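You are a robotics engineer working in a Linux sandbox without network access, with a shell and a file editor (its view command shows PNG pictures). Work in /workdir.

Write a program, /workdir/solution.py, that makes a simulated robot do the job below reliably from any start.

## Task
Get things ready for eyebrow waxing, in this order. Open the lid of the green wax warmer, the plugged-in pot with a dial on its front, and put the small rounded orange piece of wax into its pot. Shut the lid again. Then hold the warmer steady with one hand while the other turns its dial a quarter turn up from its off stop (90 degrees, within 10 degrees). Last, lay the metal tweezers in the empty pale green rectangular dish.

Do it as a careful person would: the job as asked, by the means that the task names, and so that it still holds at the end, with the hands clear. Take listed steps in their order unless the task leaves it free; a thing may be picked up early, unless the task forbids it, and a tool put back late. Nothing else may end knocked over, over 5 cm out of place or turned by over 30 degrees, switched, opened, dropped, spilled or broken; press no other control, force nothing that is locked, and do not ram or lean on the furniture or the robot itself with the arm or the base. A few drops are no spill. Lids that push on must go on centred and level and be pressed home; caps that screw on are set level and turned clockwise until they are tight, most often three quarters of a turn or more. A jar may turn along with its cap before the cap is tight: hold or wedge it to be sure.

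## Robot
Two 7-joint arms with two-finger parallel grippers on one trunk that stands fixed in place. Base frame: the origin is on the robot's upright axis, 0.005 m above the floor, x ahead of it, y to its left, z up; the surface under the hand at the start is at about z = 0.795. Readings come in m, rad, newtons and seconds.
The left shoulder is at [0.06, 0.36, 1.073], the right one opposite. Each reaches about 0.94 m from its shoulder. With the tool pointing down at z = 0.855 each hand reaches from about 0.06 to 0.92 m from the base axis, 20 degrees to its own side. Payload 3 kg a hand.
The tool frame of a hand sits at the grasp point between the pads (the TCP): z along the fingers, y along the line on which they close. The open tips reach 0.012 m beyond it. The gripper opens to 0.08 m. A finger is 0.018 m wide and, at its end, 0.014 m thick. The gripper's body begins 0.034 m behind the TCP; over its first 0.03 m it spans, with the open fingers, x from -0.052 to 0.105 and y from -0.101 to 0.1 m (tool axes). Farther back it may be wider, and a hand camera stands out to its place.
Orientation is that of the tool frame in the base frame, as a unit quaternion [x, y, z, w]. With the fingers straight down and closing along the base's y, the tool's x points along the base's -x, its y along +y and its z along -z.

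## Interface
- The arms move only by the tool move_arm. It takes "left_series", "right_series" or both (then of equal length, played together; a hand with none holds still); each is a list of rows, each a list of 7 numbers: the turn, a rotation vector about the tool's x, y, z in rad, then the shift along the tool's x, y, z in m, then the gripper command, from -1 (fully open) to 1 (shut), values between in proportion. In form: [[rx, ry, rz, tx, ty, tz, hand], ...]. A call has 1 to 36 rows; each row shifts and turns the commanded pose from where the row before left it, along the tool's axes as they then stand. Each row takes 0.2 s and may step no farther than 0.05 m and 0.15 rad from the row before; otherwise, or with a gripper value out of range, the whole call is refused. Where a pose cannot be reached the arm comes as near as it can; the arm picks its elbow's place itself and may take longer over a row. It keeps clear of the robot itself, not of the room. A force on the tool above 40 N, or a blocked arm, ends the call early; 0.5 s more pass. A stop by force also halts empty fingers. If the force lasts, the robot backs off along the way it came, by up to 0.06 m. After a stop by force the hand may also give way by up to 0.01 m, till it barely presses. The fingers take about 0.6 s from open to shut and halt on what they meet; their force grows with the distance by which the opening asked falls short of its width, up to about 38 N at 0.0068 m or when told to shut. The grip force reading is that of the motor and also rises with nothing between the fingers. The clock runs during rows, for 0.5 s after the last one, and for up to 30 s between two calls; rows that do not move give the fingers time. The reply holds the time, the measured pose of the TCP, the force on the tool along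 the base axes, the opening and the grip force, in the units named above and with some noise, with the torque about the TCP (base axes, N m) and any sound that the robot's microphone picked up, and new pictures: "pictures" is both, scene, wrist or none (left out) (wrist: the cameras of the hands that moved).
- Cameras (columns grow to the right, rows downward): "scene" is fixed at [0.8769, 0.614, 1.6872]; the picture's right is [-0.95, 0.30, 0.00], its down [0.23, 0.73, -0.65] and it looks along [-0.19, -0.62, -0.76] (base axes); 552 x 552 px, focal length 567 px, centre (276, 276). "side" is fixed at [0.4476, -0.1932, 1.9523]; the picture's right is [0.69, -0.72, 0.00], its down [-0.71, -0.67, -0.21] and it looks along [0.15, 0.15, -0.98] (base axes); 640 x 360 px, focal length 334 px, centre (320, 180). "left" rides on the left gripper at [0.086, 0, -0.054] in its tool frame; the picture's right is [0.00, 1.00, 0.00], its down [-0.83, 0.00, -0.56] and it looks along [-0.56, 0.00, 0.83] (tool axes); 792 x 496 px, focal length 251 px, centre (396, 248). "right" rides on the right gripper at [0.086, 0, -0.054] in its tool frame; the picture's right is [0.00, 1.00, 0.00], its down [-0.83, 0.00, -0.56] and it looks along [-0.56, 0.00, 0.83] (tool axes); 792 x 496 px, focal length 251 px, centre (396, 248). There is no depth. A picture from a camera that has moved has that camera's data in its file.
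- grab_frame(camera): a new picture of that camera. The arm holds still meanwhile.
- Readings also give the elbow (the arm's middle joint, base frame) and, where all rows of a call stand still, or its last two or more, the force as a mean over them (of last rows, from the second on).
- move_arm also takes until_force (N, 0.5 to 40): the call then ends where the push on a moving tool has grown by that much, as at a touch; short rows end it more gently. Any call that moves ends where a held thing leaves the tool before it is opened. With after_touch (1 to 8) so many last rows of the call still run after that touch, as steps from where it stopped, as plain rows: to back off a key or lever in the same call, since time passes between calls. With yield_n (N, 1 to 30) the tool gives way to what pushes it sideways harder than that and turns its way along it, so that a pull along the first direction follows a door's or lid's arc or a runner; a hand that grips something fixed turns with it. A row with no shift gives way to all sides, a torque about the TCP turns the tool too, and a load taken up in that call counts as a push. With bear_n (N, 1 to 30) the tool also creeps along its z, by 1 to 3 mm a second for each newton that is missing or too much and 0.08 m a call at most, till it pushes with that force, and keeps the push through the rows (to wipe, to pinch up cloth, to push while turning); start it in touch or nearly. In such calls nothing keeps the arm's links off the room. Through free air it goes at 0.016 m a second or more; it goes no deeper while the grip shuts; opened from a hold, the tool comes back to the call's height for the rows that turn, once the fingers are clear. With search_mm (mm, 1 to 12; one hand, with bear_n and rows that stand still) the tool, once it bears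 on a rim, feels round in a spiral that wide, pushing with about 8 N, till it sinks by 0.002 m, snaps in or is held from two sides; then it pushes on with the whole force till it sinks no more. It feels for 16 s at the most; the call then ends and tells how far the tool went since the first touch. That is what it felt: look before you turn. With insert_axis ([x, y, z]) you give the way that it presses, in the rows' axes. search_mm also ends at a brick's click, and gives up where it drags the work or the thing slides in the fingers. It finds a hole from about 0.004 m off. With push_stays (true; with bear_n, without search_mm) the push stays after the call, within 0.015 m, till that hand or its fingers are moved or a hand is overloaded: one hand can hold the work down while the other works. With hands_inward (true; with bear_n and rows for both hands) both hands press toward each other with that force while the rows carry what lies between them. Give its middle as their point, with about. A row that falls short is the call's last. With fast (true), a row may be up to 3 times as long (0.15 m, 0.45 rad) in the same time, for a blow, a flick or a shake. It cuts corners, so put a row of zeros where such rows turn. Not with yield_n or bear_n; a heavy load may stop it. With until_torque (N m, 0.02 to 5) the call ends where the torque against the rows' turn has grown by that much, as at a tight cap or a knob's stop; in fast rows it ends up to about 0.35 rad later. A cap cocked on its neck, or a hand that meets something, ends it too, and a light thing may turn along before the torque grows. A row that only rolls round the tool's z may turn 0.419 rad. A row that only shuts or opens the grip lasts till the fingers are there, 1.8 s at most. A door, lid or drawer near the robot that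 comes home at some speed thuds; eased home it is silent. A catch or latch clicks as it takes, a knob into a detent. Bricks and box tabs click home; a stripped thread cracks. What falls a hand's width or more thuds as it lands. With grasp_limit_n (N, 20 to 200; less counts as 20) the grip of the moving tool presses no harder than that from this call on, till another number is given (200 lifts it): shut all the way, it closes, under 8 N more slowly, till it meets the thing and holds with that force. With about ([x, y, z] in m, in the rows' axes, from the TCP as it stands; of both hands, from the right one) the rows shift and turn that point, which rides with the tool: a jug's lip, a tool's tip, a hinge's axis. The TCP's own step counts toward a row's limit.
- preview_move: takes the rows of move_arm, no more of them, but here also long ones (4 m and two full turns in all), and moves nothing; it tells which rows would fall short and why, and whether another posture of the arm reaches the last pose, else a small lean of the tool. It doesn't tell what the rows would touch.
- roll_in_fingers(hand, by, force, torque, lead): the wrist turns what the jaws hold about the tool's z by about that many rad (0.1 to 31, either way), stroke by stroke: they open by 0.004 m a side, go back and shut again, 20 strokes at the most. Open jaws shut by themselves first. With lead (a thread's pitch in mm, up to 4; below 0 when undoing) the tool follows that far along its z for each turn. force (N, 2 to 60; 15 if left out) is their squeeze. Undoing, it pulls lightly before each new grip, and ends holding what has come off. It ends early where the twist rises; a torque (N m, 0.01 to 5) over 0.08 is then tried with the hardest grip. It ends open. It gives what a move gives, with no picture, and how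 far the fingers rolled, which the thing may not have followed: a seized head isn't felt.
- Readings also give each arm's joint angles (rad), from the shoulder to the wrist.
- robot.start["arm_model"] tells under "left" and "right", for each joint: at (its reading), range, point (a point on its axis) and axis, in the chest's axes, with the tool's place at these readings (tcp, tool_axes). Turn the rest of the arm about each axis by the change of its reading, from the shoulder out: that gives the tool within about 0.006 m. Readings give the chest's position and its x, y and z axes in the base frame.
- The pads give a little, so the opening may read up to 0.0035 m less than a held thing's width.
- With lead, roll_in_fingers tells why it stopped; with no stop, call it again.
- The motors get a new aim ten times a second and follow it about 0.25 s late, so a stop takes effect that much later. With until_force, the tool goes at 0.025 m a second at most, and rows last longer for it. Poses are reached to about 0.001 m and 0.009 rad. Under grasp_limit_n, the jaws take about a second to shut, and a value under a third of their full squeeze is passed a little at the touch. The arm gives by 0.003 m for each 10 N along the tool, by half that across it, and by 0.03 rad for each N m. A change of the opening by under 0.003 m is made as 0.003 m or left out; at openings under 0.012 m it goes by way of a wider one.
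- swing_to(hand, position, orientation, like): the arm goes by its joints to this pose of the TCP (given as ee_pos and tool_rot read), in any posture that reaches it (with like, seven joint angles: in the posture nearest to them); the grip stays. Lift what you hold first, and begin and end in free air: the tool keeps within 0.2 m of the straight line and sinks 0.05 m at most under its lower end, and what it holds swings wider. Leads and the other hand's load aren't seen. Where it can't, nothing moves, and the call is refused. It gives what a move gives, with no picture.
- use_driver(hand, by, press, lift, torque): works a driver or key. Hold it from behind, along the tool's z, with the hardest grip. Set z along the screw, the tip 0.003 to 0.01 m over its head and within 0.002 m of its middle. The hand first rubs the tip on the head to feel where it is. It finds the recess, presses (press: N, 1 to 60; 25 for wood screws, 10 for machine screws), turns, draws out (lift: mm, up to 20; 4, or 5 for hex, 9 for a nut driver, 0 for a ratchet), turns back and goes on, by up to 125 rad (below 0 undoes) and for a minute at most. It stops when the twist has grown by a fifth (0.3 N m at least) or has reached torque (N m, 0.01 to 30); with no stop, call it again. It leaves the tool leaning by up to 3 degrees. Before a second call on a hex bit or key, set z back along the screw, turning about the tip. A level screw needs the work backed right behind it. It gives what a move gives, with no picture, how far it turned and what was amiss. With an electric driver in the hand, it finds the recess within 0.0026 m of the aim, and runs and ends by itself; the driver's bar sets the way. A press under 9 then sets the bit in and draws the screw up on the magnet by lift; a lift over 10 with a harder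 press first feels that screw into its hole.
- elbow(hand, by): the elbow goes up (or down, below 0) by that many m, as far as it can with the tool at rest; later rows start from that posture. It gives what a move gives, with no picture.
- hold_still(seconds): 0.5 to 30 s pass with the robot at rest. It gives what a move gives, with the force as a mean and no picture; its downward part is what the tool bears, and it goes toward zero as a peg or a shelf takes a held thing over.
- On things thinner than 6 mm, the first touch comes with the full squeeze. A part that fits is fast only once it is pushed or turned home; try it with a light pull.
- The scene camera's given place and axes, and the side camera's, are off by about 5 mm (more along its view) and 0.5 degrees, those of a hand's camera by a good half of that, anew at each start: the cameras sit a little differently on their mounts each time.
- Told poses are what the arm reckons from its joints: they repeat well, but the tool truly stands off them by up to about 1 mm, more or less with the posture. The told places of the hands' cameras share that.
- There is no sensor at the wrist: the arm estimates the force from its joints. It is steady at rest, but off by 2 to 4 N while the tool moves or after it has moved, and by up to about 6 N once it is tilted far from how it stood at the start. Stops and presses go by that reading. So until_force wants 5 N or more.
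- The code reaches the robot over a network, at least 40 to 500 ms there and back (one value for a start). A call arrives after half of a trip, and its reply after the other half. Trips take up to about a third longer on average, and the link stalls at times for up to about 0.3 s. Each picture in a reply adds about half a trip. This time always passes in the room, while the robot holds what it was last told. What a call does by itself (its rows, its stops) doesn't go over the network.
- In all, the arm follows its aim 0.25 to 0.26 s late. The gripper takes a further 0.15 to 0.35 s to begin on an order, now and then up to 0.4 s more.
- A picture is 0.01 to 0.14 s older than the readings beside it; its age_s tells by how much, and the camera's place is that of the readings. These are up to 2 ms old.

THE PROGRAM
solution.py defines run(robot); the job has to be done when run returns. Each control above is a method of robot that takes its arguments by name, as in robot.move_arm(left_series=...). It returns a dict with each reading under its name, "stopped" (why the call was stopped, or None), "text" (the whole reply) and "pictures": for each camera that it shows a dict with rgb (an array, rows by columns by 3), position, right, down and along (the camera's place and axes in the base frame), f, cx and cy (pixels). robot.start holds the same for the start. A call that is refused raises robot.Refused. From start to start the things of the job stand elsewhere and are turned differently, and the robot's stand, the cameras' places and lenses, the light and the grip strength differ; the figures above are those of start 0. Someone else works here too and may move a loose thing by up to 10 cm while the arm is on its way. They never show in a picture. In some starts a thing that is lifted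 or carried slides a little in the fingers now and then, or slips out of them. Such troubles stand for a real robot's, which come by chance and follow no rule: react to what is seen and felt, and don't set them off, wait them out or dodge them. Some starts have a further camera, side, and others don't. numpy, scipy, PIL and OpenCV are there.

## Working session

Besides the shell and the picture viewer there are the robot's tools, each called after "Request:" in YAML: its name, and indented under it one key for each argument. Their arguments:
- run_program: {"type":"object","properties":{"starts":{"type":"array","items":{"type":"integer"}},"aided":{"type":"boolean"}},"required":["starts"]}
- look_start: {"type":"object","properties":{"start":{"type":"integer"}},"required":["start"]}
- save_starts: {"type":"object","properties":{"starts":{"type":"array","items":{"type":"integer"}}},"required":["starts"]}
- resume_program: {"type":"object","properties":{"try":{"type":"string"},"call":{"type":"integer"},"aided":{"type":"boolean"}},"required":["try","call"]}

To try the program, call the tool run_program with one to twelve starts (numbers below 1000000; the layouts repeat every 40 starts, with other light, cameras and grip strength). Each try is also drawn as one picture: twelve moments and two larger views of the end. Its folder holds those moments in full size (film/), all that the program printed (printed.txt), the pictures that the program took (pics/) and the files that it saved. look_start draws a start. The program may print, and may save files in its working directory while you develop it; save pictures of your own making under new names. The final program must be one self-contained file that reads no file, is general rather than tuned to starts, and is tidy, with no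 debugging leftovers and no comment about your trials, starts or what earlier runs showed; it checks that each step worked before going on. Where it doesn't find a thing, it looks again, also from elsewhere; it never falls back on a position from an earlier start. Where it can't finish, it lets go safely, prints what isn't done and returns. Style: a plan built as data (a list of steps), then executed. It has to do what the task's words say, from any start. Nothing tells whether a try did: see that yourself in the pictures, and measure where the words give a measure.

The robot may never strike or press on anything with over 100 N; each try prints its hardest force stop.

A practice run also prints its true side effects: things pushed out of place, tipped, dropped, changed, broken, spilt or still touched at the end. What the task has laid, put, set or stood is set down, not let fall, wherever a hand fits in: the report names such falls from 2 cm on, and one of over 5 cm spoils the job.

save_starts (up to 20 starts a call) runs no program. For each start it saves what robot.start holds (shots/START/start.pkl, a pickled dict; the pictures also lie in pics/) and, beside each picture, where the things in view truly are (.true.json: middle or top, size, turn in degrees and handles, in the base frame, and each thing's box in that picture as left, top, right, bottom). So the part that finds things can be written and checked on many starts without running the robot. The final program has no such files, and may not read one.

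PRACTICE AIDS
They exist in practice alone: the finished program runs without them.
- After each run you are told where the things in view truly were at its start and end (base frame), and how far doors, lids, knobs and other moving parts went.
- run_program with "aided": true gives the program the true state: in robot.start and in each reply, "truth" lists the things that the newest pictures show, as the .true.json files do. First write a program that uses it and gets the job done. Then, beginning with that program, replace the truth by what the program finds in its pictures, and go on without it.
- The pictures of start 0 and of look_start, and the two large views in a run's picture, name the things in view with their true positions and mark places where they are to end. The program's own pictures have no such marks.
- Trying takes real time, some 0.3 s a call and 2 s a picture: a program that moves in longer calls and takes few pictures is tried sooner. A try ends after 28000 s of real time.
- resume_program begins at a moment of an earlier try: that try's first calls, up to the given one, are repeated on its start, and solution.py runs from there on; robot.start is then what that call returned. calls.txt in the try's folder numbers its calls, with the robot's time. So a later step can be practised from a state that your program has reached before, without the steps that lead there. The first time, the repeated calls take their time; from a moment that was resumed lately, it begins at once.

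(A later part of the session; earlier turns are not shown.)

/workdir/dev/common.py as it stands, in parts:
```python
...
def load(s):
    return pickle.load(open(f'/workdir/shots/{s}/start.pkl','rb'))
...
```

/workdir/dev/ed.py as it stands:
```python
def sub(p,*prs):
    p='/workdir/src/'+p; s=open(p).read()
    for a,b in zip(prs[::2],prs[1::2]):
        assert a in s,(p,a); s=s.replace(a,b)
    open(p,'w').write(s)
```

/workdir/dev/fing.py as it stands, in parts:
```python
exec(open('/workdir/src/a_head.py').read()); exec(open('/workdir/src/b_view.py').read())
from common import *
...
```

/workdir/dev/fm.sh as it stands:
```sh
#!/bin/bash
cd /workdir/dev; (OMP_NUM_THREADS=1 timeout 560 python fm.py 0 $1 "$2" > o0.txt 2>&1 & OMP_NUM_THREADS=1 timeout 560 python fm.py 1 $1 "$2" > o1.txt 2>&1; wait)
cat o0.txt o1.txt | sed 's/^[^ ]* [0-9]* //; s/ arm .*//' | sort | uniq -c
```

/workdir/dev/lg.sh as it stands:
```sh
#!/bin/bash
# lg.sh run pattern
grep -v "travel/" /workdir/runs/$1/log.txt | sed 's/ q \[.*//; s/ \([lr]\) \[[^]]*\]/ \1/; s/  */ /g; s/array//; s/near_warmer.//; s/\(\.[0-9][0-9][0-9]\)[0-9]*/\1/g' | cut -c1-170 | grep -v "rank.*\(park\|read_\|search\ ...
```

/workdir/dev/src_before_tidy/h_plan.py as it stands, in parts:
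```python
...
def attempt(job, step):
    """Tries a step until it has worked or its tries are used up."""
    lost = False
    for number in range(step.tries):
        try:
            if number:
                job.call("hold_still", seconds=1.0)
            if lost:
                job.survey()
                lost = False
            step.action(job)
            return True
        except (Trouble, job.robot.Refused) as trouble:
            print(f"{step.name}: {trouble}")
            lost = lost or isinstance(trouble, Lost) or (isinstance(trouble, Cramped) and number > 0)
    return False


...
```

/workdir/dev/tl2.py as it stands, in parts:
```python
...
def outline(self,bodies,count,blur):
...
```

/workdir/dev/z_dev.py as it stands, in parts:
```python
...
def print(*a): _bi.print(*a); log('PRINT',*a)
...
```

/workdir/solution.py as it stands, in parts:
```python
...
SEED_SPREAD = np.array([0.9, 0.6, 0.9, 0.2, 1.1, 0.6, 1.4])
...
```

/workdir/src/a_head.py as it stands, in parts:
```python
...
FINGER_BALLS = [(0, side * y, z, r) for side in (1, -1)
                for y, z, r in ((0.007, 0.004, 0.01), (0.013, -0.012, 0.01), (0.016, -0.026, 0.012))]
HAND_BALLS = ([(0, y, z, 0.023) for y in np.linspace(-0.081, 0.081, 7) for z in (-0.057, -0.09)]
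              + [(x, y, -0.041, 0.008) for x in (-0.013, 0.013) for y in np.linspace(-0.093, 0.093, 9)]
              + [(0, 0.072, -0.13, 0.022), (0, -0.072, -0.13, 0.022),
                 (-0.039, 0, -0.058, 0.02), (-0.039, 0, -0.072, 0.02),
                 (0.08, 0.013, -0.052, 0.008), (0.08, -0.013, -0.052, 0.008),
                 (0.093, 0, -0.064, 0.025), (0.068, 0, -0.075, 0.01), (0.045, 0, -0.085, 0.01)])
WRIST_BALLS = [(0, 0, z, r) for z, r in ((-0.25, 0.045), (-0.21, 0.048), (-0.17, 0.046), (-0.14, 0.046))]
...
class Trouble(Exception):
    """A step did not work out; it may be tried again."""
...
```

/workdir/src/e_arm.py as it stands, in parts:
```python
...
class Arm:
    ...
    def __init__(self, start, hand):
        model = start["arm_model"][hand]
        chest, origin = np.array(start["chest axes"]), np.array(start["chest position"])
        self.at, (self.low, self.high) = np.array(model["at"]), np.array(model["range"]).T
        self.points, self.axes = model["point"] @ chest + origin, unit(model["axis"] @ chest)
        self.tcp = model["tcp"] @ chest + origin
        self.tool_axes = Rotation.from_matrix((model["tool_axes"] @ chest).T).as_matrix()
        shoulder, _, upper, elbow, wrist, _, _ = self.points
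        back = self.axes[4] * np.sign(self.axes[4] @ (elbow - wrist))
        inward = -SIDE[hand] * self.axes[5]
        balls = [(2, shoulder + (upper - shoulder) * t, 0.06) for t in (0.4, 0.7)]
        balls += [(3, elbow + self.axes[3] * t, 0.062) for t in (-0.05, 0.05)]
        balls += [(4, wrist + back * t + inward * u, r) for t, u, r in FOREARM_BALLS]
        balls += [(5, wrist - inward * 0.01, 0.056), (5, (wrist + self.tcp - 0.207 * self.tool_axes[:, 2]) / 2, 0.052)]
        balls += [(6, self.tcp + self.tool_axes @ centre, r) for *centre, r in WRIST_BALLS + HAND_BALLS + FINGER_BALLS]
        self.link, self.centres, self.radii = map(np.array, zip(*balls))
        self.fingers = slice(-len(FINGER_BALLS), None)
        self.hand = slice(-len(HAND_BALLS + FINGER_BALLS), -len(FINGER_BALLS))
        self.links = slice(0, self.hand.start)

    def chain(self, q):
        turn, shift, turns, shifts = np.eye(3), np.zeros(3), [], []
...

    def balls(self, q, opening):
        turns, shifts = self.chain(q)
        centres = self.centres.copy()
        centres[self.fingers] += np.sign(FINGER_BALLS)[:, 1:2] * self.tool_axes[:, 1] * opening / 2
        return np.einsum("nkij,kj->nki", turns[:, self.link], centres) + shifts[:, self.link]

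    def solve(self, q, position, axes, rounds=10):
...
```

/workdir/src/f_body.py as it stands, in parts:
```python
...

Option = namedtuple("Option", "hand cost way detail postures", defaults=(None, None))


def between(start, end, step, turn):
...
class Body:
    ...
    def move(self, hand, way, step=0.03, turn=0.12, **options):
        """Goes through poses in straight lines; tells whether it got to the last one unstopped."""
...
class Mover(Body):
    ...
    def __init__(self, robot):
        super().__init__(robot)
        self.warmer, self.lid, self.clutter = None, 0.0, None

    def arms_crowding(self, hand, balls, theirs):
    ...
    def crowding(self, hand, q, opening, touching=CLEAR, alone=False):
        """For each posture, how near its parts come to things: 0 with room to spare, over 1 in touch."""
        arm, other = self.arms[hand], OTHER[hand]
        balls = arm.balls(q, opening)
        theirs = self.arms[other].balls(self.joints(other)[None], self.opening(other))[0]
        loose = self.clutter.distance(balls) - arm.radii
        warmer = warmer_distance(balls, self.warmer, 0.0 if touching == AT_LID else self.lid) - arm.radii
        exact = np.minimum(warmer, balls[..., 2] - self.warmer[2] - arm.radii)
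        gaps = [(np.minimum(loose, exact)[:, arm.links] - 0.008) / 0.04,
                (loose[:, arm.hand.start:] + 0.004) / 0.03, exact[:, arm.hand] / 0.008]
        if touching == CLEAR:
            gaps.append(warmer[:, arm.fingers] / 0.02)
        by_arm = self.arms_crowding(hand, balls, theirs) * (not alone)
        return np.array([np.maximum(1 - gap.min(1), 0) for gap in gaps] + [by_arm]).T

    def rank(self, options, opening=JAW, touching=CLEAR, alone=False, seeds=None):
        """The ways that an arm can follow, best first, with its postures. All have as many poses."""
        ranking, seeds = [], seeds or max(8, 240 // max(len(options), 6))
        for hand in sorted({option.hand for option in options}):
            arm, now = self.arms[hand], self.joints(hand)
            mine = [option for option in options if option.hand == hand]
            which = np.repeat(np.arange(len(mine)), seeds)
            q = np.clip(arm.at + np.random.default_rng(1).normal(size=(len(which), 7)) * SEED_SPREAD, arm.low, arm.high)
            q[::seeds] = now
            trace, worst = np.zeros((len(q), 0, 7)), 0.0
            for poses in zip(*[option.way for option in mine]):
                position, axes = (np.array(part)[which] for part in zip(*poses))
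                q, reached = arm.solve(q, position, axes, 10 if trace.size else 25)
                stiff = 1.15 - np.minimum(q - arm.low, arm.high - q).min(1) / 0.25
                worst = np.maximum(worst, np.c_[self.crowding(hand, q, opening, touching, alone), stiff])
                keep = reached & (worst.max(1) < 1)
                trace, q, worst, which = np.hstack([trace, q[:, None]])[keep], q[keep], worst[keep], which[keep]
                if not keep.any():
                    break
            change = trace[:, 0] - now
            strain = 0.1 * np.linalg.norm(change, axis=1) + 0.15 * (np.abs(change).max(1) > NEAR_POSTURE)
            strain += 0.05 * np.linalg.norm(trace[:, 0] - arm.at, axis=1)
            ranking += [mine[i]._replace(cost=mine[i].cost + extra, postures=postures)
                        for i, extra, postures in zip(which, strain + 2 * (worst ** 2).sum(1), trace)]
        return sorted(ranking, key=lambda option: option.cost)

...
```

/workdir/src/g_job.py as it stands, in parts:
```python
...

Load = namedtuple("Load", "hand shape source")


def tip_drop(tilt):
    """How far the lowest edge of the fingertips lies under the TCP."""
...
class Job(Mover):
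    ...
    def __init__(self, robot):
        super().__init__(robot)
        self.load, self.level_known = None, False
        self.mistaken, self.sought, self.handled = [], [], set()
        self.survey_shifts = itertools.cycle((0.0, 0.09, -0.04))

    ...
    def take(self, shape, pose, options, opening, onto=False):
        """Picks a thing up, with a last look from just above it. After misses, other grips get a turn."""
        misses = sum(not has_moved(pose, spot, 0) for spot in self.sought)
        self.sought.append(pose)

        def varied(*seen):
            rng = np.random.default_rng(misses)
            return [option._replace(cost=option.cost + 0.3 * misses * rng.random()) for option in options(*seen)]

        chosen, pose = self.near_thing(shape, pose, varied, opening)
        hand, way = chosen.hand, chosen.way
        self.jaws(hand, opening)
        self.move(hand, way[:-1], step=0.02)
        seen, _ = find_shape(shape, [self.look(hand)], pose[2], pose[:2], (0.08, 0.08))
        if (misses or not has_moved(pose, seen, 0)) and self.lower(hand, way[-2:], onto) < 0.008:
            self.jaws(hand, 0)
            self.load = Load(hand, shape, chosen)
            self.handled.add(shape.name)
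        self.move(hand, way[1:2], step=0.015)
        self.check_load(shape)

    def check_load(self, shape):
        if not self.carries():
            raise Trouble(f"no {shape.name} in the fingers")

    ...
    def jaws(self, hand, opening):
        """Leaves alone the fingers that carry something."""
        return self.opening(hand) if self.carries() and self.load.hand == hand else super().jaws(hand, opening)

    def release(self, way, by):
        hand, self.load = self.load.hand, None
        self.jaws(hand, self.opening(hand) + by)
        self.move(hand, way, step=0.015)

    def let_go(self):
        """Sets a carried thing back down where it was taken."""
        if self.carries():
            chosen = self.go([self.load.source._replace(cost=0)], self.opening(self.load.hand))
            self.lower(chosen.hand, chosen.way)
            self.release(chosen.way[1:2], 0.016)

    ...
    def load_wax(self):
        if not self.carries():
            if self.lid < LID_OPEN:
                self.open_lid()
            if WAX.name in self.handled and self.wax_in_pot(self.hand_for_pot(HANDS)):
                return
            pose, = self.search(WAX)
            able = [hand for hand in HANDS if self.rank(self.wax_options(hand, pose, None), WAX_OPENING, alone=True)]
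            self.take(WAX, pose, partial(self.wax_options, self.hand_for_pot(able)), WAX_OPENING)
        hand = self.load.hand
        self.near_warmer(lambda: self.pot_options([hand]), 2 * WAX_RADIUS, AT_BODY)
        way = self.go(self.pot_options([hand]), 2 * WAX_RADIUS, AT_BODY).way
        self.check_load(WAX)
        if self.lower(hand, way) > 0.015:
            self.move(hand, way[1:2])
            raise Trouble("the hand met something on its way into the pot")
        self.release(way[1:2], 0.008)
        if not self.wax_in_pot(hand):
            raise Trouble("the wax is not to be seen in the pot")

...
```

```bash
cd /workdir/dev && PYTHONPATH=. python - <<'E'
from ed import sub
sub('a_head.py',
'''                for y, z, r in ((0.007, 0.004, 0.01), (0.013, -0.012, 0.01), (0.016, -0.026, 0.012))]
''','''                for y, z, r in ((0.007, 0.004, 0.01), (0.013, -0.012, 0.01), (0.016, -0.026, 0.012))]
LOAD_BALLS = [(0, 0, 0.004, 0.01)] * 4
''')
sub('e_arm.py',
'''        balls += [(6, self.tcp + self.tool_axes @ centre, r) for *centre, r in WRIST_BALLS + HAND_BALLS + FINGER_BALLS]
        self.link, self.centres, self.radii = map(np.array, zip(*balls))
        self.fingers = slice(-len(FINGER_BALLS), None)
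        self.hand = slice(-len(HAND_BALLS + FINGER_BALLS), -len(FINGER_BALLS))
''','''        balls += [(6, self.tcp + self.tool_axes @ centre, r)
                  for *centre, r in WRIST_BALLS + HAND_BALLS + FINGER_BALLS + LOAD_BALLS]
        self.link, self.centres, self.radii = map(np.array, zip(*balls))
        self.load = slice(-len(LOAD_BALLS), None)
        self.fingers = slice(self.load.start - len(FINGER_BALLS), self.load.start)
        self.hand = slice(self.fingers.start - len(HAND_BALLS), self.fingers.start)
''',
'''    def balls(self, q, opening):
        turns, shifts = self.chain(q)
''','''    def balls(self, q, opening, overhang=0.0):
        """The balls' centres, with a load that sticks out so far on both sides of the fingers."""
        turns, shifts = self.chain(q)
''',
'''self.tool_axes[:, 1] * opening / 2
''','''self.tool_axes[:, 1] * opening / 2
        centres[self.load] += np.linspace(-overhang, overhang, len(LOAD_BALLS))[:, None] * self.tool_axes[:, 0]
''')
sub('f_body.py',
'''Option = namedtuple("Option", "hand cost way detail postures", defaults=(None, None))
''','''Option = namedtuple("Option", "hand cost way detail postures", defaults=(None, None))
Load = namedtuple("Load", "hand shape source")
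''',
'''        self.warmer, self.lid, self.clutter = None, 0.0, None
''','''        self.warmer, self.lid, self.clutter, self.load = None, 0.0, None, None

    def overhang(self, hand):
        """How far a carried thing may stick out of the fingers."""
        return 0.75 * np.ptp(self.load.shape.outline[:, 0]) if self.load and self.load.hand == hand else 0.0
''',
'''        balls = arm.balls(q, opening)
''','''        balls = arm.balls(q, opening, self.overhang(hand))
''',
'''warmer[:, arm.fingers] / 0.02''','''warmer[:, arm.fingers.start:] / 0.02''')
sub('g_job.py',
'''Load = namedtuple("Load", "hand shape source")


''','',
'''        self.load, self.level_known = None, False
        self.mistaken, self.sought, self.handled = [], [], set()
''','''        self.level_known, self.mistaken, self.sought, self.handled = False, [], [], set()
''',
'''        self.move(hand, way[1:2], step=0.015)
        self.check_load(shape)
''','''        self.move(hand, way[1::-1], step=0.015)
        self.check_load(shape)
''',
'''self.release(chosen.way[1:2], 0.016)''','''self.release(chosen.way[1::-1], 0.016)''',
'''            self.move(hand, way[1:2])
            raise Trouble("the hand met something on its way into the dish")''','''            self.move(hand, way[1::-1])
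            raise Trouble("the hand met something on its way into the dish")''')
E
cd .. && ./build.sh dev
```

```text
1366 solution.py
```

Request:
run_program:
  starts: [74]
  aided: true

```text
start 74: the program ran to its end; ended at 302 s after 147 calls; force stops 0; side effects: none; picture: runs/031_start74/film.png
truly, at the start (base frame, m): wax warmer lid middle [0.809, 0.026, 0.921], turned to 9.0 degrees (shut 0.0, open 100.0); wax block middle [0.515, 0.014, 0.81], turned 80.0 degrees; wax warmer middle [0.804, 0.025, 0.85], turned -85.0 degrees; wax warmer dial middle [0.718, 0.027, 0.842], turned to 0.0 degrees (shut 0.0, open 140.0); tweezers middle [0.533, -0.059, 0.804], turned -72.0 degrees; wax dish middle [0.477, -0.392, 0.81], turned -64.0 degrees; roller set lid middle [0.78, 0.314, 0.892], turned to -0.0 degrees (shut 0.0, open 92.0); hot roller middle [0.629, 0.274, 0.832], turned -85.0 degrees; hot roller middle [0.578, 0.309, 0.832], turned -85.0 degrees; hot roller middle [0.621, 0.353, 0.832], turned -85.0 degrees; hot roller middle [0.586, 0.23, 0.832], turned -85.0 degrees; roller set switch middle [0.709, 0.237, 0.822], turned to -11.0 degrees (shut -11.0, open 11.0); spare toothbrush head middle [0.534, 0.427, 0.839], turned -85.0 degrees; dabber dish middle [0.596, -0.125, 0.891], slid to -0.0 (shut 0.0, open 0.004); hot roller set middle [0.781, 0.314, 0.824], turned -85.0 degrees; spare toothbrush head middle [0.531, 0.456, 0.839], turned -85.0 degrees
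truly, at the end (base frame, m): wax warmer lid middle [0.8, 0.023, 0.91], turned to -0.0 degrees (shut 0.0, open 100.0); wax block middle [40.199, 21.365, -99.99], turned 74.0 degrees; wax warmer middle [0.797, 0.023, 0.85], turned -85.0 degrees; wax warmer dial middle [0.711, 0.025, 0.842], turned to 83.9 degrees (shut 0.0, open 140.0); tweezers middle [0.477, -0.393, 0.808], turned -150.0 degrees; wax dish middle [0.476, -0.393, 0.81], turned -64.0 degrees; fan timer dial middle [0.243, -0.753, 1.196], turned to 0.0 degrees (shut 0.0, open 270.0); spare toothbrush head middle [0.531, 0.456, 0.839], turned -85.0 degrees; spare toothbrush head middle [0.534, 0.427, 0.839], turned -85.0 degrees; hot roller middle [0.578, 0.309, 0.832], turned -85.0 degrees; pacifier middle [0.524, 0.642, 0.824], turned -85.0 degrees; hot roller middle [0.621, 0.353, 0.832], turned -85.0 degrees; fifth false fingernail middle [0.618, -0.366, 0.821], turned -85.0 degrees; fourth false fingernail middle [0.617, -0.35, 0.821], turned -85.0 degrees; eyelash curler middle [0.6, 0.523, 0.804], turned 13.0 degrees; third false fingernail middle [0.615, -0.334, 0.821], turned -85.0 degrees
truly, parts that move: wax warmer lid turns from 0 (shut) to 100 (open) degrees: 9 at the start, 0 to 92.9 on the way, -0 at the end; wax warmer dial turns from 0 (shut) to 140 (open) degrees: 0 at the start, 0 to 83.9 on the way, 83.9 at the end; roller set lid turns from 0 (shut) to 92 (open) degrees: -0 at the start, -0 to -0 on the way, -0 at the end; roller set switch turns from -11 (shut) to 11 (open) degrees: -11 at the start, -11 to -11 on the way, -11 at the end; dabber dish slides from 0 (shut) to 4 (open) mm: -0 at the start, -0 to -0 on the way, -0 at the end; makeup mirror head turns from 0 (shut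) to 40 (open) degrees: 0 at the start, 0 to 0 on the way, 0 at the end; mirror light button slides from 0 (shut) to 2 (open) mm: -0 at the start, -0 to -0 on the way, -0 at the end; fan timer dial turns from 0 (shut) to 270 (open) degrees: 0 at the start, 0 to 0 on the way, 0 at the end
Done.
```

```bash
cd /workdir && grep -B4 -A5 REFUSED runs/031_start74/log.txt | sed 's/  */ /g' | cut -c1-210; grep -h REFUSED runs/0[12]*/log.txt | cut -c1-150 | sort | uniq -c; dev/lg.sh 031_start74 lay_tweezers | cut -c1-140 | grep -E "best|swing"
```

```text
 rank lay_tweezers/prefer/best 80 258 right cost 2.45 None crowd [0. 0. 0. 0. 0.]
 rank lay_tweezers/take/near_thing/go/best 30 55 right cost 2.12 -0.019 crowd [0. 0.32 0. 0. 0. ]
 rank lay_tweezers/take/near_thing/go/best 30 55 right cost 1.84 -0.019 crowd [0. 0.29 0. 0. 0. ]
 rank lay_tweezers/near_thing/go/best 40 237 right cost 0.31 None crowd [0. 0. 0. 0. 0.]
 rank lay_tweezers/near_thing/go/best 40 229 right cost 0.07 None crowd [0. 0. 0. 0. 0.]
```

```bash
cd /workdir && dev/lg.sh 031_start74 "twist_dial|dial_angle|steady" | cut -c1-170 | sed 's/turn_dial\///'
```

```text
 dial_angle -0.083 0.0s
89 190.4 steady/move l [ 48.7 6.7 117.5] F [-3.6 0.7 1.2] w 0.079 0.0 STOP row 19 (left hand): the force on the tool changed by as much as 
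90 192.7 steady l [ 49. 6.6 116.7] F [-6. 0.9 9.7] w 0.08 0.3
91 193.9 steady/jaws/jaws l [ 50.2 6.3 118.9] F [-3.2 0.2 13.8] w 0.071 6.5
92 196.2 steady l [ 50.2 6.3 119. ] F [-2.2 0.1 9.9] w 0.070 6.4
 rank twist_dial/go/best 36 64 right cost 0.95 (52, -24, -5) crowd [0.3 0.02 0. 0. ]
93 pic 19 right twist_dial/see_warmer TRUE W [0.8 0.023 0.801 5.685] lid -0.0 dial 0.0
94 199.7 twist_dial/jaws/jaws r [-212.3 -12.5 112.4] F [ 3.6 -1.8 1.8] oF [-2.3 0. 10.1] 119.0 w 0.035
 rank twist_dial/go/best 36 62 right cost 1.00 (52, -20, 4) crowd [0. 0.28 0. 0. ]
96 203.3 twist_dial/move r [-119.5 15.8 56.7] F [ 3.9 -0.2 2.2] oF [-2.1 -0.3 10.3] 119.1 w 0.035
97 205.3 twist_dial/move r [-99. 11.3 42.3] F [ 2.7 -1.6 3.9] oF [-2.2 0.1 10.2] 119.1 w 0.035
98 207.3 twist_dial/jaws/jaws r [-99.1 10.9 42.5] F [ 2.2 -1. 3.2] oF [-2. 0. 10.] 119.1 w 0.022
99 209.5 twist_dial/move r [-99.5 10.4 43.1] F [ 1.8 -6.1 6.5] oF [-1.5 0.1 9.6] 119.1 w 0.022
100 210.8 twist_dial/jaws/jaws r [-99.2 10.7 42.6] F [ 2.8 -3.9 2.6] oF [-2.4 0.5 10.2] 119.1 w 0.035
101 212.4 twist_dial/move r [-100. 10.9 42.5] F [ 1.3 -1.9 3.3] oF [-2.4 0.4 10.4] 119.1 w 0.035
102 214.4 twist_dial/jaws/jaws r [-100.2 10.9 42.9] F [-0.6 -3.4 3. ] oF [-1.9 0.3 10.1] 119.1 w 0.022
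103 216.6 twist_dial/move r [-99.9 10.9 43. ] F [-0.1 -3. 3.1] oF [-1.5 0.9 10.3] 119.4 w 0.022
104 217.7 twist_dial/jaws/jaws r [-99. 10.6 42.7] F [ 3.1 -1.4 2.3] oF [-2.3 1.1 10.7] 119.4 w 0.035
105 219.2 twist_dial/move r [-99.4 10.2 42.7] F [ 2.4 -1.7 2. ] oF [-2.7 1.3 10.7] 119.3 w 0.035
106 221.2 twist_dial/jaws/jaws r [-99.7 10.6 42.6] F [ 2.8 -2.6 2.5] oF [-2.3 0.8 10.8] 119.4 w 0.022
107 223.6 twist_dial/move r [-99.9 11. 42.5] F [ 2.5 -3.2 3.9] oF [ 0.1 1. 10.6] 119.4 w 0.022
108 224.7 twist_dial/jaws/jaws r [-98.9 11.2 42.4] F [ 2.7 -1.7 1.9] oF [ 0.3 0.5 10.3] 119.4 w 0.036
109 226.2 twist_dial/move r [-100.4 10.6 42.6] F [ 3. -1.4 1.7] oF [-1.7 1.2 11.1] 119.4 w 0.036
110 227.9 twist_dial/jaws/jaws r [-99.8 10.5 42.1] F [ 2.5 -3. 3.1] oF [-1. 0.7 10.6] 119.4 w 0.022
111 230.2 twist_dial/move r [-99.8 11.4 42.5] F [ 1.2 -1.2 0.8] oF [-1.6 2.6 10.3] 119.7 w 0.022 heard: click
112 231.4 twist_dial/jaws/jaws r [-99.5 10.8 42.9] F [ 1.4 -1.6 3. ] oF [-1.6 1.9 10.2] 119.7 w 0.036
113 234.0 twist_dial/move r [-209.6 -13.9 112.2] F [ 0.4 -1.8 3.3] oF [-2.4 2.6 9.9] 119.6 w 0.036
 dial_angle 84.188 0.0s
```

```bash
cd /workdir/dev && PYTHONPATH=. python - <<'E'
from ed import sub
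sub('f_body.py',
'''        self.warmer, self.lid, self.clutter, self.load = None, 0.0, None, None
''','''        self.warmer, self.lid, self.clutter, self.load = None, 0.0, None, None
        self.setbacks = 0  # after each one, postures are sought from other beginnings
''',
'''            q = np.clip(arm.at + np.random.default_rng(1).normal(size=(len(which), 7)) * SEED_SPREAD, arm.low, arm.high)
''','''            scatter = np.random.default_rng(1 + self.setbacks).normal(size=(len(which), 7))
            q = np.clip(arm.at + scatter * SEED_SPREAD, arm.low, arm.high)
''')
sub('h_plan.py','''            print(f"{step.name}: {trouble}")
''','''            print(f"{step.name}: {trouble}")
            job.setbacks += 1
''')
sub('g_job.py','''        self.jaws(hand, opening)
        self.move(hand, way[:-1], step=0.02)
        seen''','''        self.jaws(hand, opening - 0.01 * (misses % 2))
        self.move(hand, way[:-1], step=0.02)
        seen''')
E
./fm.sh 6 "[2,6,7]"; cat o0.txt o1.txt | cut -c1-250 | head -8; cd ..; ./build.sh final; cp solution.py dev/final_v2.py; awk 'length>120' solution.py
```

```text
      2 tried 75
tried 75
tried 75
1317 solution.py
```

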